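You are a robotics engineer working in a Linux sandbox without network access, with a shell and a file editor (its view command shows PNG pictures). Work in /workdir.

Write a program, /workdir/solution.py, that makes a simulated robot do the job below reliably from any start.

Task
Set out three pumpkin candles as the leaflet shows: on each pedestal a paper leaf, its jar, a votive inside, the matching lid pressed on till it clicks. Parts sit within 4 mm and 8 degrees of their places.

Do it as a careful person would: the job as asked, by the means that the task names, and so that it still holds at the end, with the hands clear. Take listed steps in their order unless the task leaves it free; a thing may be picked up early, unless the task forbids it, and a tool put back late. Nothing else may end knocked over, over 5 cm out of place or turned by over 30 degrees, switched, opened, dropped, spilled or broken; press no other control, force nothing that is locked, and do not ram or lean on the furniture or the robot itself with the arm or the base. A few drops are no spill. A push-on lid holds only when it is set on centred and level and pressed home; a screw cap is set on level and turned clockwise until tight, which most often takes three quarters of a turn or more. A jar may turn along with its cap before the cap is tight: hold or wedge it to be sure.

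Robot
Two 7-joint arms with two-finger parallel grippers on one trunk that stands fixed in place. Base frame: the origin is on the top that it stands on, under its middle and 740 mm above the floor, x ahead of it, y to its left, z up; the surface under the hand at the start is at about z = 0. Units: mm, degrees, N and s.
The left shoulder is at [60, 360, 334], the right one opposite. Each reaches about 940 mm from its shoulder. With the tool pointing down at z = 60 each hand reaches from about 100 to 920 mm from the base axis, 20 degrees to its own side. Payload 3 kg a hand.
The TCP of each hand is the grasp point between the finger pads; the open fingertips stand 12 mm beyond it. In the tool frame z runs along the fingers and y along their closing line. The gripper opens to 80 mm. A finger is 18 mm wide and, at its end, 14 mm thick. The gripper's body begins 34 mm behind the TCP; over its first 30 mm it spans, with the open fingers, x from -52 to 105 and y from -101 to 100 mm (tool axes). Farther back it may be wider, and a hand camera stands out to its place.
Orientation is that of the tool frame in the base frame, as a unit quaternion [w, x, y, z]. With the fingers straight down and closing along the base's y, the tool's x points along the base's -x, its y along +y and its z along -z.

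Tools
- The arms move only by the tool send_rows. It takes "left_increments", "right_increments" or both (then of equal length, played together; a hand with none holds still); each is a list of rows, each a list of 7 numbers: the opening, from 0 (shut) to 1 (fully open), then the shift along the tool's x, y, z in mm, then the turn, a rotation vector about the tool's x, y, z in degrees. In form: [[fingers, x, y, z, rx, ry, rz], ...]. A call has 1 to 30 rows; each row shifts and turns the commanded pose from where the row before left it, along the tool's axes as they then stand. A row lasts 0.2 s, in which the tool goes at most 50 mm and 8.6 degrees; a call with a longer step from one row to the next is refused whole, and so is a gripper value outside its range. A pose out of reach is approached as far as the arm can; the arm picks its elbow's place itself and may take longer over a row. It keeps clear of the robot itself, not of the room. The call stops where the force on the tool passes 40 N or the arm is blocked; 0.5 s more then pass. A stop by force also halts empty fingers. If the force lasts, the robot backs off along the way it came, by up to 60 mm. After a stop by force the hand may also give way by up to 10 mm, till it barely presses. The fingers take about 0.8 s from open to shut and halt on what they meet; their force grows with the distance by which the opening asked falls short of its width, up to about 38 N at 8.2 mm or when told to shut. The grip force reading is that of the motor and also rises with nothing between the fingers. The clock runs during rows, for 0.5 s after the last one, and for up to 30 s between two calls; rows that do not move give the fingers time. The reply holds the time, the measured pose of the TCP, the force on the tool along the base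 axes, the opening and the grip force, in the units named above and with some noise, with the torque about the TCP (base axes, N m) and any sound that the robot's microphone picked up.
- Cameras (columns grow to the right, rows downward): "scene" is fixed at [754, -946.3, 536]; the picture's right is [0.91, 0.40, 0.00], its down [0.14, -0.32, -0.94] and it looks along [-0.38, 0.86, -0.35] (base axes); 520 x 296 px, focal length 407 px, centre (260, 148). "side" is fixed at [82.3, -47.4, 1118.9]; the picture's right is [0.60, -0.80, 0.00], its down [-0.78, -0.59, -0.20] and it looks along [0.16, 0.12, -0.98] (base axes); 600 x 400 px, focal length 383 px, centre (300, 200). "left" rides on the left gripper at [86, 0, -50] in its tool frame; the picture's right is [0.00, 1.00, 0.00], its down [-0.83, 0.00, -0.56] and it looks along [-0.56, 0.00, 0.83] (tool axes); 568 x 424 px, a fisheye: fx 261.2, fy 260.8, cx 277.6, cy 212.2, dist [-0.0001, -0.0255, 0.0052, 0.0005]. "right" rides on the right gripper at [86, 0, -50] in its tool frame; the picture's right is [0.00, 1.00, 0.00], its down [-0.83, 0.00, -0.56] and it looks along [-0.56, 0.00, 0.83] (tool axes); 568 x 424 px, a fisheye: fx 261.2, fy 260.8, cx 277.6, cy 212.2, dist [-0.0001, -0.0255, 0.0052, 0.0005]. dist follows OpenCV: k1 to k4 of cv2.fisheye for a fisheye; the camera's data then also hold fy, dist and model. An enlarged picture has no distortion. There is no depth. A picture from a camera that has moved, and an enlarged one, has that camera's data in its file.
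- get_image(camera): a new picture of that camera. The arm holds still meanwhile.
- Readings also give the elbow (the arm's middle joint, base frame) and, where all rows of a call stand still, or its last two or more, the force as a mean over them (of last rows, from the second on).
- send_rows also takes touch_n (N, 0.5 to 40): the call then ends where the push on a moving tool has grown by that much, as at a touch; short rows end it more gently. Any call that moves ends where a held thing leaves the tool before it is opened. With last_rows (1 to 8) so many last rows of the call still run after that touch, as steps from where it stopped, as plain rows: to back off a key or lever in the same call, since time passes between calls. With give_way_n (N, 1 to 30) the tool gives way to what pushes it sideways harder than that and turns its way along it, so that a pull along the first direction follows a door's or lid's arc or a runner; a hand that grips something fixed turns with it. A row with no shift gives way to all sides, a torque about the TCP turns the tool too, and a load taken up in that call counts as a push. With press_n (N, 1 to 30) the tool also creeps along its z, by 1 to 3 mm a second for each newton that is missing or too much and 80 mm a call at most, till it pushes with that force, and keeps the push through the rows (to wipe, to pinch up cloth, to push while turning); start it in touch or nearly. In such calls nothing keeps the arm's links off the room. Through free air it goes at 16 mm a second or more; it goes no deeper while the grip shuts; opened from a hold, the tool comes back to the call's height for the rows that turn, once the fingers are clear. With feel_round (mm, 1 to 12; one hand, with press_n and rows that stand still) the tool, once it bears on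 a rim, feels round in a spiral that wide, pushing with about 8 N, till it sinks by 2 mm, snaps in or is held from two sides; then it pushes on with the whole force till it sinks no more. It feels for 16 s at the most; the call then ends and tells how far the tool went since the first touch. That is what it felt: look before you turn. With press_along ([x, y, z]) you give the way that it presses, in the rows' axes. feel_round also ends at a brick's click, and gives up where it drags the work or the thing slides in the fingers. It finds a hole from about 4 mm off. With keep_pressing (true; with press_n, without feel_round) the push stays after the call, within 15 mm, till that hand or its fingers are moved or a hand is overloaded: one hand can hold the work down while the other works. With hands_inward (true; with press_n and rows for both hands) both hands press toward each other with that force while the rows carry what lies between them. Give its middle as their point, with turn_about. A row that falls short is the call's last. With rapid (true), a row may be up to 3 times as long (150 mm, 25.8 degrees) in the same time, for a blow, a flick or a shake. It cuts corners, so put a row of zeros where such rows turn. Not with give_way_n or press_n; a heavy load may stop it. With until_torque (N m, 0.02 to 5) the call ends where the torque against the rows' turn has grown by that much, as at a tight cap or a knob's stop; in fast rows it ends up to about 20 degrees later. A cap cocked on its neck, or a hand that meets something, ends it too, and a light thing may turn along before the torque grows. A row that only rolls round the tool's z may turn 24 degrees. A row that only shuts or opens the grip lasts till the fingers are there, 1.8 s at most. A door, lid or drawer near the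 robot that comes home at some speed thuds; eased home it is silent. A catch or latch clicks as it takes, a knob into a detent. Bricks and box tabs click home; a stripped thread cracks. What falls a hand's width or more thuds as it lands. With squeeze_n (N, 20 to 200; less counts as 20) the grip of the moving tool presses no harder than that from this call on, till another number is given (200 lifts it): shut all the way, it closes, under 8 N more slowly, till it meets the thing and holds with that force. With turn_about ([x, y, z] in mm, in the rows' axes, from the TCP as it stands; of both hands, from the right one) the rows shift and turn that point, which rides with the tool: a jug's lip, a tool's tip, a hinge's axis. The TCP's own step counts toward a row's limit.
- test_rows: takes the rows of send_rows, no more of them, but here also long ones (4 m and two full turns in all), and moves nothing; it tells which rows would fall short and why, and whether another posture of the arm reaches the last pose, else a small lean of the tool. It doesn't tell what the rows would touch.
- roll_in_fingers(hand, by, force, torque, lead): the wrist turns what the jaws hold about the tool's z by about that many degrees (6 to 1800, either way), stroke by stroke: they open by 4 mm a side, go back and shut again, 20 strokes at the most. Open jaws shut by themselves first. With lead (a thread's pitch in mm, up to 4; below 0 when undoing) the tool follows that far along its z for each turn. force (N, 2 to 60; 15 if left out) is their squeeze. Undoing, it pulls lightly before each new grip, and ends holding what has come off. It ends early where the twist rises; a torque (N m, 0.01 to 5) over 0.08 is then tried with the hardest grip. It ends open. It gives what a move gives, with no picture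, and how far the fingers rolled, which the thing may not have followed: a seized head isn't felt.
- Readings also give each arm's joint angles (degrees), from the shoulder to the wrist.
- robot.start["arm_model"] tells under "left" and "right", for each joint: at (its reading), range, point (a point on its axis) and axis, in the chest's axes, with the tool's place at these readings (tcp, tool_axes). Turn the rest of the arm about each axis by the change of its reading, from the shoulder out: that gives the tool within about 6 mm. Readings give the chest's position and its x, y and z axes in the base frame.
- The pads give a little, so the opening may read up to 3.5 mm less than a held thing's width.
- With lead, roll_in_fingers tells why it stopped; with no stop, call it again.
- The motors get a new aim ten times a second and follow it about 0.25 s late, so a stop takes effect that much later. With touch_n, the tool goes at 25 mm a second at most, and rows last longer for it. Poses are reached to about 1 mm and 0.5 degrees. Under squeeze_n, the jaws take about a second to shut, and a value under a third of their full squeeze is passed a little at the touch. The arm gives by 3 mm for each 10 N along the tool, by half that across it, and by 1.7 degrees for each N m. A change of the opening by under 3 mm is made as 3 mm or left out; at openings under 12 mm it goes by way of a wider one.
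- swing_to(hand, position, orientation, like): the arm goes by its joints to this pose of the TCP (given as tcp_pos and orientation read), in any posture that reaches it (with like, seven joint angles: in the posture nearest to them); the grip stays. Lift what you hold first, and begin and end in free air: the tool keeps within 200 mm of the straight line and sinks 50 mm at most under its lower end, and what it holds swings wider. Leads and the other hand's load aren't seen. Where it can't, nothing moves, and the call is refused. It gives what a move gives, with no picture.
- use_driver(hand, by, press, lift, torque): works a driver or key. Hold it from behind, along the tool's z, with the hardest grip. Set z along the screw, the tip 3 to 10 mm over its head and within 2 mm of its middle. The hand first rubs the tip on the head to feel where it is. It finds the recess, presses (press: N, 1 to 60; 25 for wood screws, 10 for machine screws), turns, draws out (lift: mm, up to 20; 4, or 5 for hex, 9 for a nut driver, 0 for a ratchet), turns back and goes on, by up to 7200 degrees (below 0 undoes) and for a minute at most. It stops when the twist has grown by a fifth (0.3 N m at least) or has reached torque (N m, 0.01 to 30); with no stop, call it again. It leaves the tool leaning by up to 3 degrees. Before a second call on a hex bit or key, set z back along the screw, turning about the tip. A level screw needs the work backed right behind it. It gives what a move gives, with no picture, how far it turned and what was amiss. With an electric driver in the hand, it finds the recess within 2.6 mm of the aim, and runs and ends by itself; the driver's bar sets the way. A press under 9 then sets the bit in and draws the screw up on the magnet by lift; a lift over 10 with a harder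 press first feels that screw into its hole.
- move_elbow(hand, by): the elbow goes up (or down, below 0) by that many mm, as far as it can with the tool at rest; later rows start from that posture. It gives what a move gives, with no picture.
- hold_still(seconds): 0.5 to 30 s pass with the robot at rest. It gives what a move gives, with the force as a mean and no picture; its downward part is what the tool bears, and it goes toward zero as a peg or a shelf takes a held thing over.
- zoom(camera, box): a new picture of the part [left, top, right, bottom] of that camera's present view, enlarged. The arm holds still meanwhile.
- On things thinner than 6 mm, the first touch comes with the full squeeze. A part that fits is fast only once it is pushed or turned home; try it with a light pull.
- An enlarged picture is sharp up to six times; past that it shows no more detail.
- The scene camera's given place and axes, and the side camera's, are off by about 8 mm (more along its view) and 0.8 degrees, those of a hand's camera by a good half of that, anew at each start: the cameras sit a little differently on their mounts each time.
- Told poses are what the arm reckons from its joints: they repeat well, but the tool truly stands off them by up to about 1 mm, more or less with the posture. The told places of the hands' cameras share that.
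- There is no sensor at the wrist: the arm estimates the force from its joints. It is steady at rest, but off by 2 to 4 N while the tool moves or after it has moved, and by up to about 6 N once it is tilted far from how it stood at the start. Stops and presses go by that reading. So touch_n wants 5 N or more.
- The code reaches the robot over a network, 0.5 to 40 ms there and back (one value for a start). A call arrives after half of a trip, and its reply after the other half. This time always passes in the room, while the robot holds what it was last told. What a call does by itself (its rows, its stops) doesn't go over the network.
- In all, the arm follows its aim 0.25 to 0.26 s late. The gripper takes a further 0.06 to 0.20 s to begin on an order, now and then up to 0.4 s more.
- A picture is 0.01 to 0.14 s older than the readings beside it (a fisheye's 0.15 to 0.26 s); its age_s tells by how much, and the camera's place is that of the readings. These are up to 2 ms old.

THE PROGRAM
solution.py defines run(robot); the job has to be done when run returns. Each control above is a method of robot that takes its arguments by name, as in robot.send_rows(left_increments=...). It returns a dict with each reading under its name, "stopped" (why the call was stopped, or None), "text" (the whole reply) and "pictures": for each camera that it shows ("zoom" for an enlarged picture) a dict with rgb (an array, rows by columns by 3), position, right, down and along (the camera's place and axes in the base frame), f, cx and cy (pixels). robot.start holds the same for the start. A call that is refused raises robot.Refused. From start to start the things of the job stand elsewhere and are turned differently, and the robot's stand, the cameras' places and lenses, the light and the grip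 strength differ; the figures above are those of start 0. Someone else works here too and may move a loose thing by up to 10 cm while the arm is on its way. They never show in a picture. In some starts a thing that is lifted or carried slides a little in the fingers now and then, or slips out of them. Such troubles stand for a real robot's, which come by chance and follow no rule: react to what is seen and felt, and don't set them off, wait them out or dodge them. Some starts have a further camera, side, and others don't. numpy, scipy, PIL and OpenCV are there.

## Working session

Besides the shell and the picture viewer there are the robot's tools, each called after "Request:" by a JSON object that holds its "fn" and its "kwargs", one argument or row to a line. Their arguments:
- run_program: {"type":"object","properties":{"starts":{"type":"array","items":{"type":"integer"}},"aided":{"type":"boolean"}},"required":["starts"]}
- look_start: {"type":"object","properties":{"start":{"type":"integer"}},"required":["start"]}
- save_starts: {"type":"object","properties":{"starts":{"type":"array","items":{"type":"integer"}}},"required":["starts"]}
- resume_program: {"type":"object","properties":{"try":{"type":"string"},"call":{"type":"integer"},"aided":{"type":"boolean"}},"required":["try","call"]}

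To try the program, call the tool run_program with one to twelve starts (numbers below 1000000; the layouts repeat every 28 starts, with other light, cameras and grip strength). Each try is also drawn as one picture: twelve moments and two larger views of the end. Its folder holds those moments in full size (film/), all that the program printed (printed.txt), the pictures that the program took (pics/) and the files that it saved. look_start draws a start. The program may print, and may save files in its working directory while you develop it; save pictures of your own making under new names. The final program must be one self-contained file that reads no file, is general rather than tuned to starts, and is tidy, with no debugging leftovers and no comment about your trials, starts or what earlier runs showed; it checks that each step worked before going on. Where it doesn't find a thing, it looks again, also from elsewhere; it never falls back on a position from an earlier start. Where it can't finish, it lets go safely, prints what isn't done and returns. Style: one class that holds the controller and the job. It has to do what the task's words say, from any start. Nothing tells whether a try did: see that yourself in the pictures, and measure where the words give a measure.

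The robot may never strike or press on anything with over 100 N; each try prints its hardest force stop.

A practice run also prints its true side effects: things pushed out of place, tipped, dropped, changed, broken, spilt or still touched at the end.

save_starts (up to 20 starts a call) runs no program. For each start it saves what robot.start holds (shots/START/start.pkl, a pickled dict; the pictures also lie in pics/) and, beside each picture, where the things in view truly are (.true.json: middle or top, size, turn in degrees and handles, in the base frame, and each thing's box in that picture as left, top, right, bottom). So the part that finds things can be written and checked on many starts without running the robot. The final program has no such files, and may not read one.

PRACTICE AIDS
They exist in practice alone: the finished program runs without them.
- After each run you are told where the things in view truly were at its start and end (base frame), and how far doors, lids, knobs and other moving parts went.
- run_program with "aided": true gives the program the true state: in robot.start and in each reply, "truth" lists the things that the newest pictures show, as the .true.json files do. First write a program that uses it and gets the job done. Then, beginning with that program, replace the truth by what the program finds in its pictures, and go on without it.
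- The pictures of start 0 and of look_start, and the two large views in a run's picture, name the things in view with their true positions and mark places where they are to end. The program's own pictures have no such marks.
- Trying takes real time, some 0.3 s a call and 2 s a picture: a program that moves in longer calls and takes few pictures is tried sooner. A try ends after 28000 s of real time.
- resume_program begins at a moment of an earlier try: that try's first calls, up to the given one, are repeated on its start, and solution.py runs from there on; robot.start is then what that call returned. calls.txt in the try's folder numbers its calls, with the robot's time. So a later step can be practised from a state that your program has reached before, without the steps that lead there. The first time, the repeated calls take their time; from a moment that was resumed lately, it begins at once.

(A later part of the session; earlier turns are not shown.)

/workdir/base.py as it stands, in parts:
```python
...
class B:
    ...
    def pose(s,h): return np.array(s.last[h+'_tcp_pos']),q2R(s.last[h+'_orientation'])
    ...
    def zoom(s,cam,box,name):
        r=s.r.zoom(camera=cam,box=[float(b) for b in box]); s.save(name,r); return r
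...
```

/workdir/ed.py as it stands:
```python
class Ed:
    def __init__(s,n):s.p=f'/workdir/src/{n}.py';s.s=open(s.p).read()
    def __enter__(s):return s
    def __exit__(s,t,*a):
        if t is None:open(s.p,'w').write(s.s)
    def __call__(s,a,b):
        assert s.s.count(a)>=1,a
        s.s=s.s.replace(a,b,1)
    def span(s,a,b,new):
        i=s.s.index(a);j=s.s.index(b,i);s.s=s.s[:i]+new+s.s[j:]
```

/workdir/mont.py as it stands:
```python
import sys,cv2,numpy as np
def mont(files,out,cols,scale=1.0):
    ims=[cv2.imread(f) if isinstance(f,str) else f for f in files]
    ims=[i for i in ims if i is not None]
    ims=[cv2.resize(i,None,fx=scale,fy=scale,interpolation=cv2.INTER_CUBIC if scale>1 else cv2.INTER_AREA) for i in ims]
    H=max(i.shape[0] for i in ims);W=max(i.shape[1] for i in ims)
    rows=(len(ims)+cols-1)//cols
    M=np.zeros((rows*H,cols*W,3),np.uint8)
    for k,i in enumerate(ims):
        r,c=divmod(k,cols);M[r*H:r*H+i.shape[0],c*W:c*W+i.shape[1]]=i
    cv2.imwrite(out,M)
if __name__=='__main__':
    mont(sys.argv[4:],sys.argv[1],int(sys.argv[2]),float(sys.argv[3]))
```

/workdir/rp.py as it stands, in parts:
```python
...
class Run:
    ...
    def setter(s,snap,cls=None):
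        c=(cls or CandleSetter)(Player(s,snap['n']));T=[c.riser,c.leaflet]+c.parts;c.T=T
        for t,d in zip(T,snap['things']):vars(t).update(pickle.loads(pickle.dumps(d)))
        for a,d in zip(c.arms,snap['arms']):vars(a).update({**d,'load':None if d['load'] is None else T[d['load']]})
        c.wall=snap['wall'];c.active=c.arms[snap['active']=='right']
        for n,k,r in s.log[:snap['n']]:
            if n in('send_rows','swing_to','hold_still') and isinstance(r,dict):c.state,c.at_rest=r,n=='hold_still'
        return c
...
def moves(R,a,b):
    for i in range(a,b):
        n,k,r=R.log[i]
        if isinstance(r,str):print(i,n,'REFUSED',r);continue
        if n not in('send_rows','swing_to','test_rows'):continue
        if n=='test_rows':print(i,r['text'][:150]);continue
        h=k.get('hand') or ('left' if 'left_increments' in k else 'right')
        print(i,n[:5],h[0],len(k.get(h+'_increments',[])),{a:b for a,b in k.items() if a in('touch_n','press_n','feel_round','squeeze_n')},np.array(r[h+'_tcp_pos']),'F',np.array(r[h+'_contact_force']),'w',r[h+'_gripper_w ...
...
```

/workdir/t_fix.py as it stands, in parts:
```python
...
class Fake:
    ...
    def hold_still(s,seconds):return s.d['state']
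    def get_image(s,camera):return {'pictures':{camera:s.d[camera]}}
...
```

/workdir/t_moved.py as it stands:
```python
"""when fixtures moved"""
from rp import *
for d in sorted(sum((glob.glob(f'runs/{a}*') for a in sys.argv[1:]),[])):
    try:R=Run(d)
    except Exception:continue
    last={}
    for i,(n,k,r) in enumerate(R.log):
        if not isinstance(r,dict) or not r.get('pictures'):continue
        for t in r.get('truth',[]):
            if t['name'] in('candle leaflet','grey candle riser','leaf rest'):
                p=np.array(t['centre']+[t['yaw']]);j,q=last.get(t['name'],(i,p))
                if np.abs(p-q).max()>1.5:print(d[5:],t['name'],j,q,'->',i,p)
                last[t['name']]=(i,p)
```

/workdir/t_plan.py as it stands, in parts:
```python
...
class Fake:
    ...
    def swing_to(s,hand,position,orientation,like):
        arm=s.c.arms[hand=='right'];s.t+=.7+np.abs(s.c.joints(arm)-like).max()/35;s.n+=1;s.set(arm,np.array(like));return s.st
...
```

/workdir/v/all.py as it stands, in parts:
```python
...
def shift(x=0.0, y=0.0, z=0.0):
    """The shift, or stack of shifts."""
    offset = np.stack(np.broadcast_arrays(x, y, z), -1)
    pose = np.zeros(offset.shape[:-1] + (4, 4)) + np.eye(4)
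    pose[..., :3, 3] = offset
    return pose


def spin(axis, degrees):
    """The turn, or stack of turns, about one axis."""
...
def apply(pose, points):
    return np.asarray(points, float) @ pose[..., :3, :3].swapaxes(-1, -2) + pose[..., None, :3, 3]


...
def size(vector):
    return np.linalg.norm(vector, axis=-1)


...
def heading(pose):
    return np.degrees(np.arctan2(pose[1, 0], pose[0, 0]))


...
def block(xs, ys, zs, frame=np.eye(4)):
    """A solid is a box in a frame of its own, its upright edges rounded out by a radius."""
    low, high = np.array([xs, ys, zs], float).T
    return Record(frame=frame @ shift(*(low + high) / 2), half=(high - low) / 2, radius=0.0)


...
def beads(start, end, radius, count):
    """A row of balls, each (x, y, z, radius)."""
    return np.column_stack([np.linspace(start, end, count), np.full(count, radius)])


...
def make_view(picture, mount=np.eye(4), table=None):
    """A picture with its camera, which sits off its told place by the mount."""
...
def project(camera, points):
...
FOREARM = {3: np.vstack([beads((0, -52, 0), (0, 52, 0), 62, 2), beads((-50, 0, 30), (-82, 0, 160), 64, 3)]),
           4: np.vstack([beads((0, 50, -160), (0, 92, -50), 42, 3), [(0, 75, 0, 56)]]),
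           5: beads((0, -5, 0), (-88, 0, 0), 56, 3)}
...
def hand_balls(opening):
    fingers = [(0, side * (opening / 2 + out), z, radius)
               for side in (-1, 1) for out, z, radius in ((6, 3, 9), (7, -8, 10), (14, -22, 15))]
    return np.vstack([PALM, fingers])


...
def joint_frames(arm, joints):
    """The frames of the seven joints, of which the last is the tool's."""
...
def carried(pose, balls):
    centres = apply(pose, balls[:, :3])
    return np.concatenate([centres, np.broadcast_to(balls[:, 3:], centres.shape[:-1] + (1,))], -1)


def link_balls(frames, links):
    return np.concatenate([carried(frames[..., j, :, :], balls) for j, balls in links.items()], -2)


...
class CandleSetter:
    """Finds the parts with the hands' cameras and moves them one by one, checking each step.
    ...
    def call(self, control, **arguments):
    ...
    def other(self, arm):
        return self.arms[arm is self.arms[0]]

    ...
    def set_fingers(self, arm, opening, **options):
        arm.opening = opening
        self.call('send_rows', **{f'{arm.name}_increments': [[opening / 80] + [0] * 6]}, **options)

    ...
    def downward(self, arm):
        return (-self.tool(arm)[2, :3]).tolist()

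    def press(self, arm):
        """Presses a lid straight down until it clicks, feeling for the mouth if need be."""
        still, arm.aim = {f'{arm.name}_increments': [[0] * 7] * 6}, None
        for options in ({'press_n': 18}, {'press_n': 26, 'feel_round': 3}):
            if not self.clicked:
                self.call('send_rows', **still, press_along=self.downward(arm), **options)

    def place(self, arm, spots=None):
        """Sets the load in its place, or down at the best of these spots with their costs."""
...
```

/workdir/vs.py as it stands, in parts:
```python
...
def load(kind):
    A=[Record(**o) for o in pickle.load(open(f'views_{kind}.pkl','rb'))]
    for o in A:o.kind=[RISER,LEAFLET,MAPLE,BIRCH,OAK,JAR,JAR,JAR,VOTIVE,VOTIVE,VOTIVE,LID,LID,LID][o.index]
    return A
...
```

```bash
cd /workdir; tail -40 solution.py; cat runs/021*/printed.txt | head -30; cat t_show.py; cat lib.py
```

```text
import numpy as np
from scipy.spatial.transform import Rotation
def run(robot):
    s=robot.start;h=min(('left','right'),key=lambda h:s[h+'_tcp_pos'][2])
    down=(-Rotation.from_quat(s[h+'_orientation'],scalar_first=True).as_matrix()[2]).tolist()
    def say(t,r):print(t,r[h+'_tcp_pos'],r[h+'_contact_force'],r[h+'_gripper_width'],r.get('heard'),r['stopped'])
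    def look():
        r=robot.get_image(camera=h);print('  ',[(t['name'],t['centre'],t['tilt'],t['yaw']) for t in r['truth'] if 'jar' in t['name'] and np.hypot(*(np.array(t['centre'])-s[h+'_tcp_pos'])[:2])<40])
    say('start',s);look()
    say('open',robot.send_rows(**{h+'_increments':[[19/80]+[0]*6]}));look()
    for n in(18,26):
        r=robot.send_rows(**{h+'_increments':[[19/80]+[0]*6]*8},press_n=n,press_along=down);say(n,r);look()
        if r.get('heard'):break
    say('up',robot.send_rows(**{h+'_increments':[[37/80]+[0]*6]+[[37/80]+[-10*x for x in down]+[0]*3]*4}));look()
start [347.4, 195.4, 120.0] [0.6, -1.4, 16.6] 8.6 None None
   [('white pumpkin jar', [346.0, 194.0, 66.0], 3, 55.0), ('white jar lid', [347.0, 198.0, 109.0], 6, -87.0)]
open [347.2, 195.4, 121.0] [1.4, -0.4, 0.7] 18.6 None None
   [('white pumpkin jar', [346.0, 193.0, 65.0], 0, 55.0), ('white jar lid', [346.0, 194.0, 108.0], 0, -87.0)]
18 [348.2, 198.0, 115.5] [-2.0, -1.7, 18.0] 18.6 snap None
   [('white pumpkin jar', [347.0, 194.0, 66.0], 2, 55.0), ('white jar lid', [347.0, 196.0, 108.0], 3, -87.0)]
up [346.7, 196.0, 146.0] [0.2, -2.1, 0.1] 36.8 None None
   [('white pumpkin jar', [347.0, 194.0, 65.0], 0, 55.0), ('white jar lid', [347.0, 194.0, 107.0], 0, -87.0)]
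"""montage of find_at / measure_grip pictures with the fitted model"""
from rp import *
def tiles(name,kindname,which=('find_at','measure_grip'),lo=0,hi=9999,overlay=True,side=480):
    R=Run(name);out=[]
    for e in R.events:
        if e['name'] not in which or not lo<=e['after']['n']<=hi:continue
        c=R.setter(e['after']);a=R.args(c,e);arm=a[0];i=e['after']['n']-1
        p=a[1] if e['name']=='find_at' else arm.load
        if p is None or p.kind.name!=kindname:continue
        P=e.get('result') if e['name']=='find_at' else c.tool(arm)@inv(arm.grip)
        if P is None:P=a[2]
        pic=next(iter(R.reply(i)['pictures'].values()));v=make_view(pic,arm.mount)
        cam=aimed(v,apply(P,[p.kind.middle])[0],p.kind.reach*1.25,p.kind.reach*2.5/side)
        im=sample(v,np.ascontiguousarray(pic['rgb']),screen(cam))
        im=draw(im,cam,p.kind,P) if overlay else im[:,:,::-1].copy()
        cv2.putText(im,f"{i} {e['name'][:4]} {err(p,P,R.truth(i+1,p,P))}",(3,14),0,.45,(255,255,255),1)
        out.append(cv2.resize(im,(side,side)))
    return out
def save(out,fn,cols=3):
    out=out+[out[0]*0]*(-len(out)%cols)
    cv2.imwrite(fn,np.vstack([np.hstack(out[i:i+cols]) for i in range(0,len(out),cols)]))
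if __name__=='__main__':
    a=sys.argv;save(tiles(a[1],a[2],lo=int(a[3]),hi=int(a[4]),overlay=len(a)<6)[:9],'v/show.png')
import time,sys,glob,pickle,json
SRC=''.join(open(f'/workdir/src/{n}.py').read() for n in('a_head','b_vision','c_things','d_arm','e_job'))
exec(compile(SRC,'/workdir/v/all.py','exec'));open('/workdir/v/all.py','w').write(SRC)
np.set_printoptions(suppress=True,precision=1,linewidth=200)
from mont import mont
def kind_of(n):
    col={'white':'pale','votive':'pale','grey':'pale','candle':'pale'}.get(n.split()[0],n.split()[0]);w=n.split()[-1]
    if w=='rest':return None,None
    return {'jar':JAR,'lid':LID,'candle':VOTIVE,'riser':RISER,'leaflet':LEAFLET}.get(w) or {'red':MAPLE,'orange':OAK,'green':BIRCH}[col],col
def draw(rgb,v,kind,pose,im=None,col=(0,255,0)):
    im=rgb[:,:,::-1].copy() if im is None else im;cam=aimed(v,apply(pose,[kind.middle])[0],kind.reach*1.8,kind.reach/100)
    for u in np.clip(project(v,contour(cam,kind,pose,5).points),-1e3,2e3):cv2.circle(im,(int(u[0]*16),int(u[1]*16)),14,col,-1,shift=4)
    return im
```

```bash
cd /workdir; python t_moved.py 017 015; python -c "
from rp import *
R=Run('017_start131');moves(R,55,80)
R=Run('015_start47');moves(R,50,70)
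"
```

```text
015_start47 candle leaflet 57 [556. 217. 133. -89.] -> 68 [518. 221. 133. -79.]
015_start47 candle leaflet 313 [518. 221. 133. -79.] -> 321 [520. 222. 133. -80.]
015_start47 candle leaflet 383 [521. 222. 133. -80.] -> 401 [525. 221. 133. -81.]
017_start122 leaf rest 108 [253. 198.   8. -86.] -> 116 [294. 176.   8. -82.]
017_start131 candle leaflet 65 [556. 217. 133. -89.] -> 103 [562. 211. 133. -90.]
017_start47 candle leaflet 42 [556. 217. 133. -89.] -> 73 [552. 209. 133. -89.]
017_start47 candle leaflet 73 [552. 209. 133. -89.] -> 84 [526. 207. 133. -82.]
017_start47 candle leaflet 308 [526. 207. 133. -82.] -> 318 [529. 208. 133. -82.]
55 swing l 0 {} [608.4 565.   98. ] F [-0.1  1.9 -0.6] w 31.7  
58 swing l 0 {} [495.7 612.  264.4] F [0.9 0.  1.9] w 31.7  
62 send_ l 1 {} [495.8 611.9 264.5] F [ 0.8 -0.1  1.9] w 31.7  
63 swing l 0 {} [626.9 534.9 111.5] F [-0.7 -0.9  1.1] w 31.7  
66 every row is in reach
67 send_ l 4 {'touch_n': 12} [635.5 522.6  53.3] F [-0.2  0.5  2.2] w 31.7  
68 send_ l 2 {'touch_n': 8} [635.9 523.4  30.8] F [-1.  -0.4  2.2] w 31.7  
69 send_ l 2 {'touch_n': 8} [635.9 523.1  23.3] F [-0.3 -1.3  1.2] w 31.7  
70 send_ l 1 {'squeeze_n': 20} [636.  523.2  24. ] F [-0.7 -0.7  1.8] w 3.3  
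71 send_ l 5 {} [626.2 535.1 111.7] F [-0.5 -1.1  1. ] w 3.3  
72 swing l 0 {} [678.5 611.9 176.8] F [-0.7 -1.   0. ] w 3.3  
73 swing l 0 {} [731.2 656.9 319.9] F [-0.9 -1.6 -0.5] w 3.3  
74 swing l 0 {} [ 646.3 -151.4  462.5] F [-0.1 -1.4  2. ] w 3.3  
75 swing l 0 {} [ 579.2 -256.9  112.1] F [-0.5 -1.5  2.1] w 3.3  
78 every row is in reach
79 send_ l 4 {'touch_n': 12} [ 589.3 -268.2   54. ] F [-0.4 -0.7  1.7] w 3.3  
52 send_ l 1 {} [438.7 296.  518.4] F [-1.6  0.8  0.1] w 31.7  
53 swing l 0 {} [450.6 588.8 362.6] F [-1.7  1.5  0.6] w 31.7  
54 swing l 0 {} [548.7 588.4 249. ] F [-2.5  1.5  1.3] w 31.7  
55 swing l 0 {} [607.7 561.6 100.7] F [-3.2  2.3  0.2] w 31.7  
58 every row is in reach
59 send_ l 3 {'touch_n': 12} [566.4 578.9  62.1] F [-1.9  2.1  0.8] w 31.7  
60 send_ l 2 {'touch_n': 8} [566.3 579.5  38.3] F [-2.9  0.6  0.5] w 31.7  
61 send_ l 2 {'touch_n': 8} [568.2 579.8  34.1] F [-2.6  1.7  1.3] w 31.7  
62 send_ l 1 {'squeeze_n': 20} [566.7 579.9  31.8] F [-1.4  1.6  0.9] w 3.5  
63 send_ l 5 {} [607.8 560.  101.5] F [-2.4  0.5  0.5] w 3.5  
64 swing l 0 {} [523.8 635.7 258.7] F [-3.6  1.3  0.8] w 3.5  
65 swing l 0 {} [371.7 425.5 292.9] F [-0.9  1.3 -0.7] w 3.5  
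66 swing l 0 {} [304.1 350.3 136.6] F [-1.3  3.1  0.3] w 3.5  
```

```bash
cd /workdir; cat > mkreplay.py <<'E'
from rp import *
R=Run(sys.argv[1]);a,b=map(int,sys.argv[2:4])
calls=[(n,k) for n,k,r in R.log[a+1:b] if n in('send_rows','swing_to')]
open('solution.py','w').write(f'''CALLS={calls!r}
def run(robot):
    def look(t):
        r=robot.get_image(camera='scene');print(t,[(x['centre'],x['yaw'],x['tilt']) for x in r['truth'] if 'leaflet' in x['name']],r['left_tcp_pos'])
        robot.zoom(camera='scene',box=BOX)
    look('start')
    for n,k in CALLS:
        getattr(robot,n)(**k);look(n)
BOX={sys.argv[4]}
''')
E
python - <<'E'
import json
for t in json.load(open('/workdir/shots/19/pics/000_scene.true.json')) if True else []: print(t)
E
ls shots/19/pics; head -70 runs/015_start47/calls.txt | tail -20
```

```text
time_s
things
000_left.json
000_left.png
000_left.true.json
000_right.json
000_right.png
000_right.true.json
000_scene.json
000_scene.png
000_scene.true.json
000_side.json
000_side.png
000_side.true.json
51 57.4 s zoom
52 66.4 s send_rows
53 68.2 s swing_to
54 69.8 s swing_to
55 71.2 s swing_to
56 72.2 s hold_still
57 72.2 s zoom
58 72.4 s test_rows
59 75.3 s send_rows
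60 76.7 s send_rows
61 77.6 s send_rows
62 79.5 s send_rows
63 81.1 s send_rows
64 82.7 s swing_to
65 84.6 s swing_to
66 85.9 s swing_to
67 86.9 s hold_still
68 86.9 s get_image
69 87.4 s get_image
70 87.5 s test_rows
```

View /workdir/runs/015_start47/pics/000_scene.png

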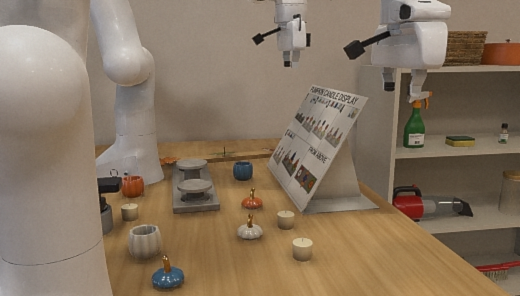

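```bash
cd /workdir; python mkreplay.py 015_start47 53 67 "[220,20,440,220]"; head -c 300 solution.py
```

```text
CALLS=[('swing_to', {'hand': 'left', 'position': [548.1486366698773, 588.6799205234406, 249.62345452631845], 'orientation': [-0.36691581670458545, 0.12890054472112933, 0.9174286652415673, 0.08415507837129896], 'like': [-29.671083663588846, 26.044788689776624, 16.652341223202285, 96.57129417459083, -
```

Request:
{"fn": "resume_program", "kwargs": {
  "try": "015_start47",
  "call": 53,
  "aided": true
}}

```text
start 47: the program crashed; ended at 68 s after 1 calls; force stops 0; side effects: none; picture: runs/022_start47/film.png
truly, at the start (base frame, mm): grey candle riser middle [217.0, 241.0, 38.0], turned -87.0 degrees; red maple paper leaf middle [517.0, 612.0, 24.0], turned 145.0 degrees; white pumpkin jar middle [132.0, -129.0, 24.0], turned 64.0 degrees; votive candle middle [416.0, -189.0, 19.0], turned -120.0 degrees; orange oak paper leaf middle [106.0, 518.0, 22.0], turned -9.0 degrees; blue pumpkin jar middle [364.0, 301.0, 24.0], turned 113.0 degrees; votive candle middle [415.0, -53.0, 19.0], turned 84.0 degrees; green birch paper leaf middle [319.0, 585.0, 26.0], turned 96.0 degrees; orange pumpkin jar middle [62.0, 208.0, 24.0], turned 177.0 degrees; votive candle middle [79.0, 50.0, 19.0], turned -99.0 degrees; white jar lid middle [333.0, -86.0, 25.0], turned 55.0 degrees; blue jar lid middle [180.0, -234.0, 25.0], turned 137.0 degrees; orange jar lid middle [360.0, 77.0, 25.0], turned 40.0 degrees; candle leaflet middle [556.0, 217.0, 133.0], turned -89.0 degrees; leaf rest middle [329.0, 539.0, 8.0], turned -80.0 degrees
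truly, at the end (base frame, mm): grey candle riser middle [217.0, 241.0, 38.0], turned -87.0 degrees; red maple paper leaf middle [517.0, 612.0, 24.0], turned 145.0 degrees; white pumpkin jar middle [132.0, -129.0, 24.0], turned 64.0 degrees; votive candle middle [416.0, -189.0, 19.0], turned -120.0 degrees; orange oak paper leaf middle [106.0, 518.0, 22.0], turned -9.0 degrees; blue pumpkin jar middle [364.0, 301.0, 24.0], turned 113.0 degrees; votive candle middle [415.0, -53.0, 19.0], turned 84.0 degrees; green birch paper leaf middle [319.0, 585.0, 26.0], turned 96.0 degrees; orange pumpkin jar middle [62.0, 208.0, 24.0], turned 177.0 degrees; votive candle middle [79.0, 50.0, 19.0], turned -99.0 degrees; white jar lid middle [333.0, -86.0, 25.0], turned 55.0 degrees; blue jar lid middle [180.0, -234.0, 25.0], turned 137.0 degrees; orange jar lid middle [360.0, 77.0, 25.0], turned 40.0 degrees; leaf rest middle [329.0, 539.0, 8.0], turned -80.0 degrees
Traceback (most recent call last):
  File "solution.py", line 6, in run
    look('start')
    ~~~~^^^^^^^^^
  File "solution.py", line 4, in look
    r=robot.get_image(camera='scene');print(t,[(x['centre'],x['yaw'],x['tilt']) for x in r['truth'] if 'leaflet' in x['name']],r['left_tcp_pos'])
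                                                                                                                               ~^^^^^^^^^^^^^^^^
KeyError: 'left_tcp_pos'
```

```bash
cd /workdir; sed -i "s/,r\['left_tcp_pos'\])/)/" mkreplay.py; python mkreplay.py 015_start47 53 67 "[220,20,440,220]"
```

```text
(no output)
```

Request:
{"fn": "resume_program", "kwargs": {
  "try": "015_start47",
  "call": 53,
  "aided": true
}}

```text
start 47: the program ran to its end; ended at 86 s after 32 calls; force stops 0; side effects: pc leaf0 is still touched; picture: runs/023_start47/film.png
truly, at the start (base frame, mm): grey candle riser middle [217.0, 241.0, 38.0], turned -87.0 degrees; red maple paper leaf middle [517.0, 612.0, 24.0], turned 145.0 degrees; white pumpkin jar middle [132.0, -129.0, 24.0], turned 64.0 degrees; votive candle middle [416.0, -189.0, 19.0], turned -120.0 degrees; orange oak paper leaf middle [106.0, 518.0, 22.0], turned -9.0 degrees; blue pumpkin jar middle [364.0, 301.0, 24.0], turned 113.0 degrees; votive candle middle [415.0, -53.0, 19.0], turned 84.0 degrees; green birch paper leaf middle [319.0, 585.0, 26.0], turned 96.0 degrees; orange pumpkin jar middle [62.0, 208.0, 24.0], turned 177.0 degrees; votive candle middle [79.0, 50.0, 19.0], turned -99.0 degrees; white jar lid middle [333.0, -86.0, 25.0], turned 55.0 degrees; blue jar lid middle [180.0, -234.0, 25.0], turned 137.0 degrees; orange jar lid middle [360.0, 77.0, 25.0], turned 40.0 degrees; candle leaflet middle [556.0, 217.0, 133.0], turned -89.0 degrees; leaf rest middle [329.0, 539.0, 8.0], turned -80.0 degrees
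truly, at the end (base frame, mm): grey candle riser middle [217.0, 241.0, 38.0], turned -87.0 degrees; red maple paper leaf middle [267.0, 380.0, 84.0], turned 141.0 degrees; white pumpkin jar middle [132.0, -129.0, 24.0], turned 64.0 degrees; votive candle middle [416.0, -189.0, 19.0], turned -120.0 degrees; orange oak paper leaf middle [106.0, 518.0, 22.0], turned -9.0 degrees; blue pumpkin jar middle [364.0, 301.0, 24.0], turned 113.0 degrees; votive candle middle [415.0, -53.0, 19.0], turned 84.0 degrees; green birch paper leaf middle [319.0, 585.0, 26.0], turned 96.0 degrees; orange pumpkin jar middle [62.0, 208.0, 24.0], turned 177.0 degrees; votive candle middle [79.0, 50.0, 19.0], turned -99.0 degrees; white jar lid middle [333.0, -86.0, 25.0], turned 55.0 degrees; blue jar lid middle [180.0, -234.0, 25.0], turned 137.0 degrees; orange jar lid middle [360.0, 77.0, 25.0], turned 40.0 degrees; leaf rest middle [329.0, 539.0, 8.0], turned -80.0 degrees; candle leaflet middle [518.0, 221.0, 133.0], turned -79.0 degrees
start []
swing_to [([556.0, 217.0, 133.0], -89.0, 0)]
swing_to [([556.0, 217.0, 133.0], -89.0, 0)]
send_rows [([528.0, 222.0, 133.0], -82.0, 0)]
send_rows [([521.0, 221.0, 133.0], -80.0, 0)]
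send_rows [([520.0, 221.0, 133.0], -80.0, 0)]
send_rows [([518.0, 221.0, 133.0], -80.0, 0)]
send_rows [([518.0, 221.0, 133.0], -79.0, 0)]
swing_to []
swing_to [([518.0, 221.0, 133.0], -79.0, 0)]
swing_to [([518.0, 221.0, 133.0], -79.0, 0)]
```

```bash
cd /workdir; ls runs/023_start47/pics | tail -50 | tr '\n' ' '; python - <<'E'
import cv2,glob,numpy as np
f=sorted(glob.glob('runs/023_start47/pics/*zoom*.png'))[-11:]
print(f)
ims=[cv2.resize(cv2.imread(x),(600,545)) for x in f[1:5]]
cv2.imwrite('v/a.png',np.vstack([np.hstack(ims[:2]),np.hstack(ims[2:])]))
E
```

```text
067_scene.json 067_scene.png 068_zoom.json 068_zoom.png 070_scene.json 070_scene.png 071_zoom.json 071_zoom.png 073_scene.json 073_scene.png 074_zoom.json 074_zoom.png 076_scene.json 076_scene.png 077_zoom.json 077_zoom.png 079_scene.json 079_scene.png 080_zoom.json 080_zoom.png 082_scene.json 082_scene.png 083_zoom.json 083_zoom.png 085_scene.json 085_scene.png 086_zoom.json 086_zoom.png 088_scene.json 088_scene.png 089_zoom.json 089_zoom.png 091_scene.json 091_scene.png 092_zoom.json 092_zoom.png 094_scene.json 094_scene.png 095_zoom.json 095_zoom.png 097_scene.json 097_scene.png 098_zoom.json 098_zoom.png ['runs/023_start47/pics/068_zoom.png', 'runs/023_start47/pics/071_zoom.png', 'runs/023_start47/pics/074_zoom.png', 'runs/023_start47/pics/077_zoom.png', 'runs/023_start47/pics/080_zoom.png', 'runs/023_start47/pics/083_zoom.png', 'runs/023_start47/pics/086_zoom.png', 'runs/023_start47/pics/089_zoom.png', 'runs/023_start47/pics/092_zoom.png', 'runs/023_start47/pics/095_zoom.png', 'runs/023_start47/pics/098_zoom.png']
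```

View /workdir/v/a.png

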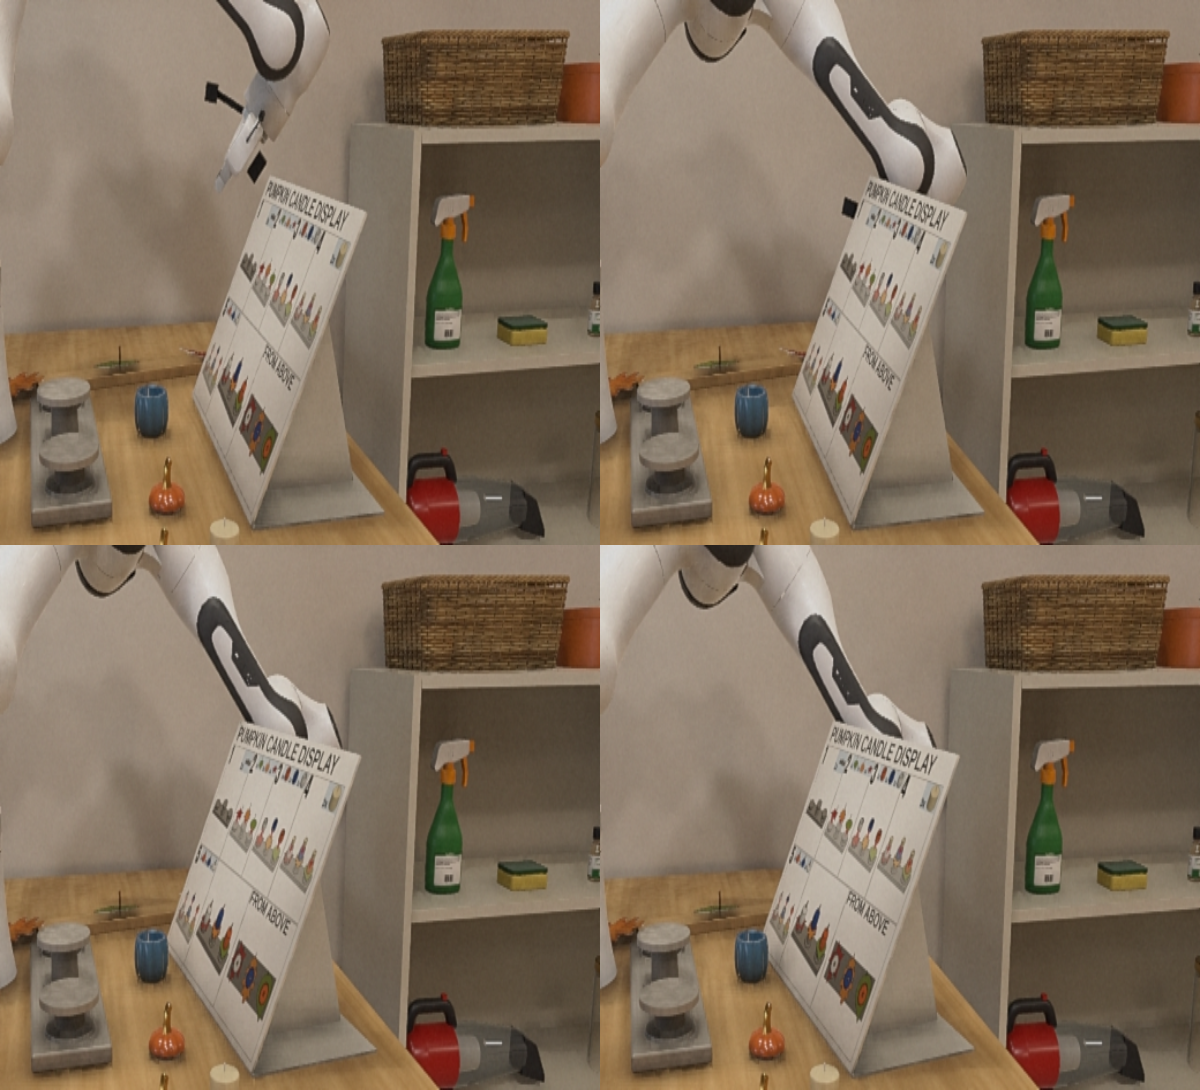

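```bash
cd /workdir; cat > t_ov.py <<'E'
from rp import *
R=Run('015_start47');e=[e for e in R.events if e['name']=='calibrate'][-1];c=R.setter(e['after']);arm=c.arms[0]
out=[]
for call,f in((54,'071'),(55,'074')):
    q=np.array(R.log[call][2]['left_joint angles']);print(q);fr=joint_frames(arm,q)
    pic=json.load(open(f'runs/023_start47/pics/{f}_zoom.json'));im=cv2.imread(f'runs/023_start47/pics/{f}_zoom.png');pic['rgb']=im
    v=make_view(pic);im=cv2.resize(im,None,fx=1,fy=1)
    B=np.vstack([link_balls(fr,FOREARM),carried(fr[-1],hand_balls(32))])
    for b in B:
        u=project(v,b[:3]);r=b[3]*v.f[0]/size(b[:3]-v.pose[:3,3]);cv2.circle(im,(int(u[0]),int(u[1])),int(r),(0,255,0),1)
    for p,col in(((86,0,-50),(0,0,255)),((0,0,0),(255,0,0))):
        u=project(v,apply(fr[-1],[p])[0]);cv2.circle(im,(int(u[0]),int(u[1])),4,col,-1)
    out.append(im);print(im.shape,fr[-1].round(2))
cv2.imwrite('v/a.png',np.hstack(out))
E
python t_ov.py
```

```text
[-28.2  25.9  14.9  96.7 -29.2  97.4 -22.1]
(296, 520, 3) [[ -0.7   0.3  -0.7 548.4]
 [  0.2   0.9   0.2 588.4]
 [  0.7   0.1  -0.7 248.5]
 [  0.    0.    0.    1. ]]
[-28.9  51.7  24.4  80.5 -41.1  99.  -33.5]
(296, 520, 3) [[ -0.5   0.6  -0.7 607. ]
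 [  0.5   0.8   0.3 561.7]
 [  0.7  -0.2  -0.7 100.4]
 [  0.    0.    0.    1. ]]
```

View /workdir/v/a.png

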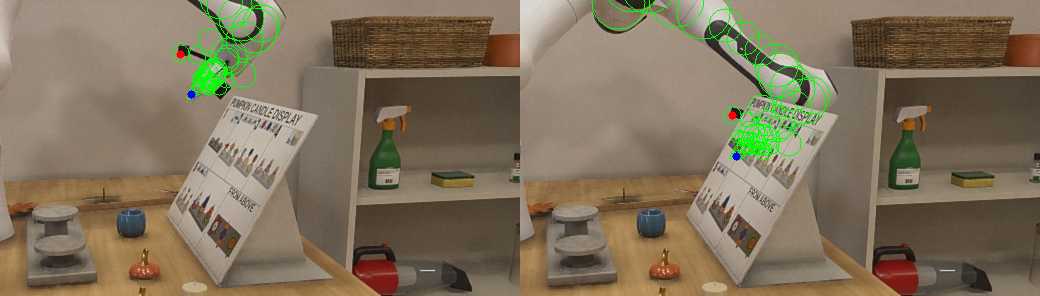

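```bash
cd /workdir; cat > t_ov2.py <<'E'
from rp import *
R=Run('015_start47');e=[e for e in R.events if e['name']=='calibrate'][-1];c=R.setter(e['after']);arm=c.arms[0]
T=shift(556,217)@spin(Z,-89)
print(apply(T,[(-210,58,265),(210,58,265),(-210,96,0),(-210,-96,0)]), c.leaflet.pose[:3,3],heading(c.leaflet.pose))
for call in(55,59,61):
    q=np.array(R.log[call][2]['left_joint angles']);print(q);fr=joint_frames(arm,q)
    print(link_balls(fr,FOREARM)[5:].round(0).tolist())
    print(fr[4].round(2),fr[5].round(2),fr[6].round(2))
E
python t_ov2.py
```

```text
[[610.3 428.  265. ]
 [617.7   8.  265. ]
 [648.3 428.6   0. ]
 [456.3 425.3   0. ]] [553.1 208.6  -0. ] -88.91200016614224
[-28.9  51.7  24.4  80.5 -41.1  99.  -33.5]
[[570.0, 546.0, 408.0, 42.0], [618.0, 565.0, 380.0, 42.0], [666.0, 583.0, 351.0, 42.0], [703.0, 566.0, 317.0, 56.0], [686.0, 490.0, 298.0, 56.0], [717.0, 494.0, 268.0, 56.0], [749.0, 497.0, 237.0, 56.0]]
[[ -0.6   0.2   0.8 687.1]
 [  0.3   0.9  -0.  494.9]
 [ -0.8   0.2  -0.6 299.7]
 [  0.    0.    0.    1. ]] [[ -0.7   0.2  -0.7 687.1]
 [ -0.    0.9   0.3 494.9]
 [  0.7   0.2  -0.7 299.7]
 [  0.    0.    0.    1. ]] [[ -0.5   0.6  -0.7 607. ]
 [  0.5   0.8   0.3 561.7]
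 [  0.7  -0.2  -0.7 100.4]
 [  0.    0.    0.    1. ]]
[-32.5  49.5  23.2  90.8 -42.3  91.1 -31.3]
[[545.0, 565.0, 386.0, 42.0], [589.0, 584.0, 352.0, 42.0], [633.0, 603.0, 317.0, 42.0], [664.0, 586.0, 278.0, 56.0], [645.0, 510.0, 261.0, 56.0], [676.0, 512.0, 230.0, 56.0], [708.0, 514.0, 199.0, 56.0]]
[[ -0.7   0.2   0.7 646.5]
 [  0.3   0.9  -0.  515.1]
 [ -0.7   0.2  -0.7 262.5]
 [  0.    0.    0.    1. ]] [[ -0.7   0.2  -0.7 646.5]
 [  0.    0.9   0.3 515.1]
 [  0.7   0.2  -0.7 262.5]
 [  0.    0.    0.    1. ]] [[ -0.5   0.6  -0.7 566.3]
 [  0.5   0.8   0.3 578.8]
 [  0.7  -0.2  -0.7  62.2]
 [  0.    0.    0.    1. ]]
[-31.6  52.9  22.   89.  -42.9  89.3 -30.5]
[[551.0, 568.0, 361.0, 42.0], [593.0, 587.0, 325.0, 42.0], [636.0, 605.0, 289.0, 42.0], [666.0, 588.0, 250.0, 56.0], [647.0, 512.0, 234.0, 56.0], [678.0, 514.0, 202.0, 56.0], [709.0, 515.0, 171.0, 56.0]]
[[ -0.7   0.2   0.7 648. ]
 [  0.3   0.9  -0.  517.1]
 [ -0.7   0.2  -0.7 234.5]
 [  0.    0.    0.    1. ]] [[ -0.7   0.2  -0.7 648. ]
 [  0.    0.9   0.3 517.1]
 [  0.7   0.2  -0.7 234.5]
 [  0.    0.    0.    1. ]] [[ -0.5   0.6  -0.7 568.2]
 [  0.5   0.8   0.3 579.6]
 [  0.7  -0.2  -0.7  33.8]
 [  0.    0.    0.    1. ]]
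```

```bash
cd /workdir; cat > solution.py <<'E'
def run(robot):
    robot.swing_to(hand='left',position=[420,250,150],orientation=[0,0,1,0])
    robot.swing_to(hand='right',position=[420,-150,150],orientation=[0,0,1,0])
    r=robot.hold_still(seconds=.5);print(r['left_joint angles'],r['right_joint angles'])
    robot.get_image(camera='scene');robot.zoom(camera='scene',box=[100,0,400,170]);robot.get_image(camera='side')
E
python - <<'E'
import json
for t in json.load(open('/workdir/shots/0/pics/000_side.true.json'))['things']: print(t['name'],t['centre'])
E
```

```text
grey candle riser [307.0, 115.0, 38.0]
red maple paper leaf [457.0, 587.0, 25.0]
white pumpkin jar [160.0, 246.0, 24.0]
votive candle [123.0, 124.0, 19.0]
orange oak paper leaf [89.0, 584.0, 23.0]
blue pumpkin jar [526.0, -145.0, 24.0]
votive candle [156.0, -117.0, 19.0]
green birch paper leaf [210.0, 399.0, 14.0]
orange pumpkin jar [431.0, 440.0, 24.0]
votive candle [296.0, -121.0, 19.0]
white jar lid [491.0, 211.0, 25.0]
blue jar lid [628.0, -141.0, 25.0]
orange jar lid [473.0, -10.0, 25.0]
candle leaflet [660.0, 176.0, 133.0]
```

Request:
{"fn": "run_program", "kwargs": {
  "starts": [0],
  "aided": true
}}

```text
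start 0: the program ran to its end; ended at 4 s after 6 calls; force stops 0; side effects: none; picture: runs/024_start0/film.png
truly, at the start (base frame, mm): grey candle riser middle [307.0, 115.0, 38.0], turned -82.0 degrees; red maple paper leaf middle [457.0, 587.0, 25.0], turned 130.0 degrees; white pumpkin jar middle [160.0, 246.0, 24.0], turned 56.0 degrees; votive candle middle [123.0, 124.0, 19.0], turned 7.0 degrees; orange oak paper leaf middle [89.0, 584.0, 23.0], turned 135.0 degrees; blue pumpkin jar middle [526.0, -145.0, 24.0], turned 133.0 degrees; votive candle middle [156.0, -117.0, 19.0], turned -82.0 degrees; green birch paper leaf middle [210.0, 399.0, 14.0], turned -90.0 degrees; orange pumpkin jar middle [431.0, 440.0, 24.0], turned 61.0 degrees; votive candle middle [296.0, -121.0, 19.0], turned 30.0 degrees; white jar lid middle [491.0, 211.0, 25.0], turned 132.0 degrees; blue jar lid middle [628.0, -141.0, 25.0], turned 16.0 degrees; orange jar lid middle [473.0, -10.0, 25.0], turned 5.0 degrees; candle leaflet middle [660.0, 176.0, 133.0], turned -94.0 degrees
truly, at the end (base frame, mm): grey candle riser middle [307.0, 115.0, 38.0], turned -82.0 degrees; red maple paper leaf middle [457.0, 587.0, 25.0], turned 130.0 degrees; white pumpkin jar middle [160.0, 246.0, 24.0], turned 56.0 degrees; votive candle middle [123.0, 124.0, 19.0], turned 7.0 degrees; blue pumpkin jar middle [526.0, -145.0, 24.0], turned 133.0 degrees; votive candle middle [156.0, -117.0, 19.0], turned -82.0 degrees; green birch paper leaf middle [210.0, 399.0, 14.0], turned -90.0 degrees; orange pumpkin jar middle [431.0, 440.0, 24.0], turned 61.0 degrees; votive candle middle [296.0, -121.0, 19.0], turned 30.0 degrees; white jar lid middle [491.0, 211.0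, 25.0], turned 132.0 degrees; blue jar lid middle [628.0, -141.0, 25.0], turned 16.0 degrees; orange jar lid middle [473.0, -10.0, 25.0], turned 5.0 degrees; candle leaflet middle [660.0, 176.0, 133.0], turned -94.0 degrees; leaf rest middle [279.0, 527.0, 8.0], turned -88.0 degrees
[8.6, -8.3, 9.0, 160.5, 2.6, 27.6, 15.2] [20.4, -2.2, 10.0, 153.1, 0.8, 29.1, 29.8]
```

```bash
cd /workdir; ls runs/024_start0/pics runs/024_start0/film; cat > t_ov3.py <<'E'
from lib import *
st=pickle.load(open('shots/0/start.pkl','rb'))
class F:start=st
c=CandleSetter(F);Q=[[8.6, -8.3, 9.0, 160.5, 2.6, 27.6, 15.2],[20.4, -2.2, 10.0, 153.1, 0.8, 29.1, 29.8]]
out=[]
for f in sorted(glob.glob('runs/024_start0/pics/00[1-9]*.png')):
    pic=json.load(open(f[:-3]+'json'));im=cv2.imread(f);pic['rgb']=im;v=make_view(pic);im=cv2.resize(im,None,fx=2,fy=2)
    for arm,q in zip(c.arms,Q):
        fr=joint_frames(arm,np.array(q))
        for b in link_balls(fr,FOREARM)[5:9]:
            u=2*project(v,b[:3]);r=2*b[3]*v.f[0]/size(b[:3]-v.pose[:3,3]);cv2.circle(im,(int(u[0]),int(u[1])),int(r),(0,255,0),1)
    out.append(im[:,:1040])
cv2.imwrite('v/a.png',np.vstack([out[0],out[2]]))
E
python t_ov3.py
```

```text
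runs/024_start0/film:
00_0s.png
01_0s.png
02_0s.png
03_4s.png
04_4s.png
05_4s.png
06_4s.png
07_4s.png
08_4s.png
09_4s.png
10_4s.png
11_4s.png

runs/024_start0/pics:
000_left.json
000_left.png
000_right.json
000_right.png
000_scene.json
000_scene.png
000_side.json
000_side.png
004_scene.json
004_scene.png
005_zoom.json
005_zoom.png
006_side.json
006_side.png
```

View /workdir/v/a.png

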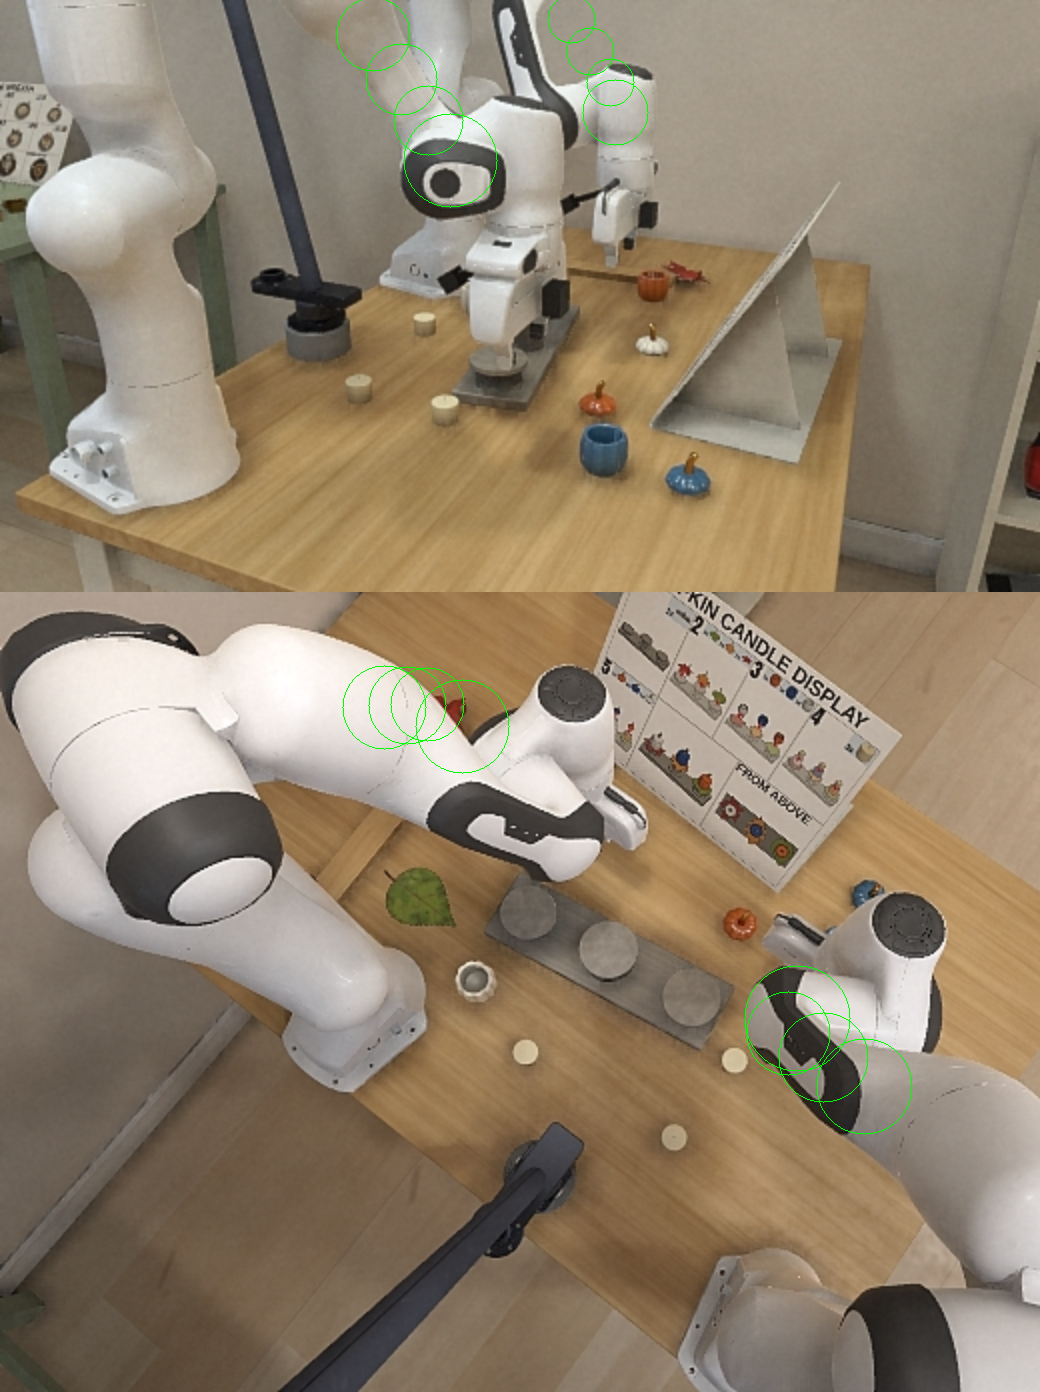

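```bash
cd /workdir; python - <<'E'
from ed import Ed
with Ed('d_arm') as r:
    r("# Balls (x, y, z, radius) that cover the arm, by the joint whose frame carries them.","# Balls (x, y, z, radius) that cover the right arm, by the joint whose frame carries them.\n# The left arm is its mirror image.")
    r("5: beads((0, -5, 0), (-88, 0, 0), 56, 3)}","5: np.vstack([beads((0, -5, 0), (-88, 0, 0), 56, 3), [(-88, 0, -42, 50)]])}")
    r("""def link_balls(frames, links):
    return np.concatenate([carried(frames[..., j, :, :], balls) for j, balls in links.items()], -2)""",
"""def link_balls(arm, frames, links):
    mirror = [1, arm.sign, 1, 1]
    return np.concatenate([carried(frames[..., j, :, :], balls * mirror) for j, balls in links.items()], -2)""")
    r.s=r.s.replace("link_balls(frames, ","link_balls(arm, frames, ")
with Ed('c_things') as r:
    r("SHEET = shift(y=-96.5) @ spin(X, -33)","SHEET = shift(y=-95) @ spin(X, -30)")
    r("[0], (0, 313)))]],","[0], (0, 306)))]],")
    r("solids=[block((-224, 224), (-15, 170), (-10, 326), SHEET)],","solids=[block((-224, 224), (-15, 175), (-10, 320), SHEET)],")
with Ed('e_job') as r:
    r("link_balls(frames, {**UPPER_ARM, **FOREARM})","link_balls(self.other(arm), frames, {**UPPER_ARM, **FOREARM})")
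    r.span("    def press(self, arm):","    def place(",'''    def press(self, arm):
        """Presses a lid straight down until it clicks.  If it does not while it is held, it is left
        to settle level, and pressed with the fingertips on its dome."""
        arm.aim = None
        for opening, force in ((0, 18), (19, 18), (19, 26)):
            if not self.clicked and opening != arm.opening:
                self.set_fingers(arm, opening)
            if not self.clicked:
                still = {f'{arm.name}_increments': [[opening / 80] + [0] * 6] * 8}
                self.call('send_rows', **still, press_n=force, press_along=self.downward(arm))

''')
E
sed -i 's/link_balls(fr,FOREARM)\[5:9\]/np.vstack([link_balls(arm,fr,FOREARM),carried(fr[-1],hand_balls(80))])/' t_ov3.py; python t_ov3.py; cat t_leaflet.py
```

```text
from rp import *
from t_show import save
out=[]
for d in sorted(glob.glob('runs/01[457]*')):
    R=Run(d);e=[e for e in R.events if e['name']=='find_fixtures'][-1];f=[e for e in R.events if e['name']=='calibrate'][-1]
    c=R.setter(f['after']);t=R.truth(e['after']['n'],c.leaflet);T=shift(*t['centre'][:2])@spin(Z,t['yaw'])
    idx=[i for i in range(e['before']['n'],e['after']['n']) if i in R.file];V=[];P=[]
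    for i in idx:
        h=R.log[i][1]['camera'];a=c.arms[h=='right'];pic=R.reply(i)['pictures'][h];v=make_view(pic,a.mount,a.table)
        hide(v,hand_pieces(80),v.told@inv(a.eye),.8);hide(v,[bulk(s) for s in c.structure()],np.eye(4),.6);V.append(v);P.append(pic)
    H=[colour_map(v,'pale') for v in V]
    g=fit(V,H,LEAFLET,c.leaflet.pose,(15,15,0,0,0,5),(14,10,8,6,4,3))
    E=lambda p:step_between(np.eye(4),inv(T)@p)[[0,1,5]]
    print(d[5:],E(c.leaflet.pose),E(g.pose),f'{g.quality:.2f}',t['size'])
    if d[5:] in('017_start131','015_start47'):
        for v,p in zip(V,P):
            im=draw(p['rgb'],v,LEAFLET,T);im=draw(p['rgb'],v,LEAFLET,c.leaflet.pose,im,(0,0,255));u=project(v,T[:3,3]+[0,0,130]).astype(int)
            x,y=np.clip(u-[110,90],0,[568-220,424-180]);out.append(cv2.resize(im[y:y+180,x:x+220],None,fx=3,fy=3,interpolation=cv2.INTER_CUBIC))
save(out,'v/show.png',2)
```

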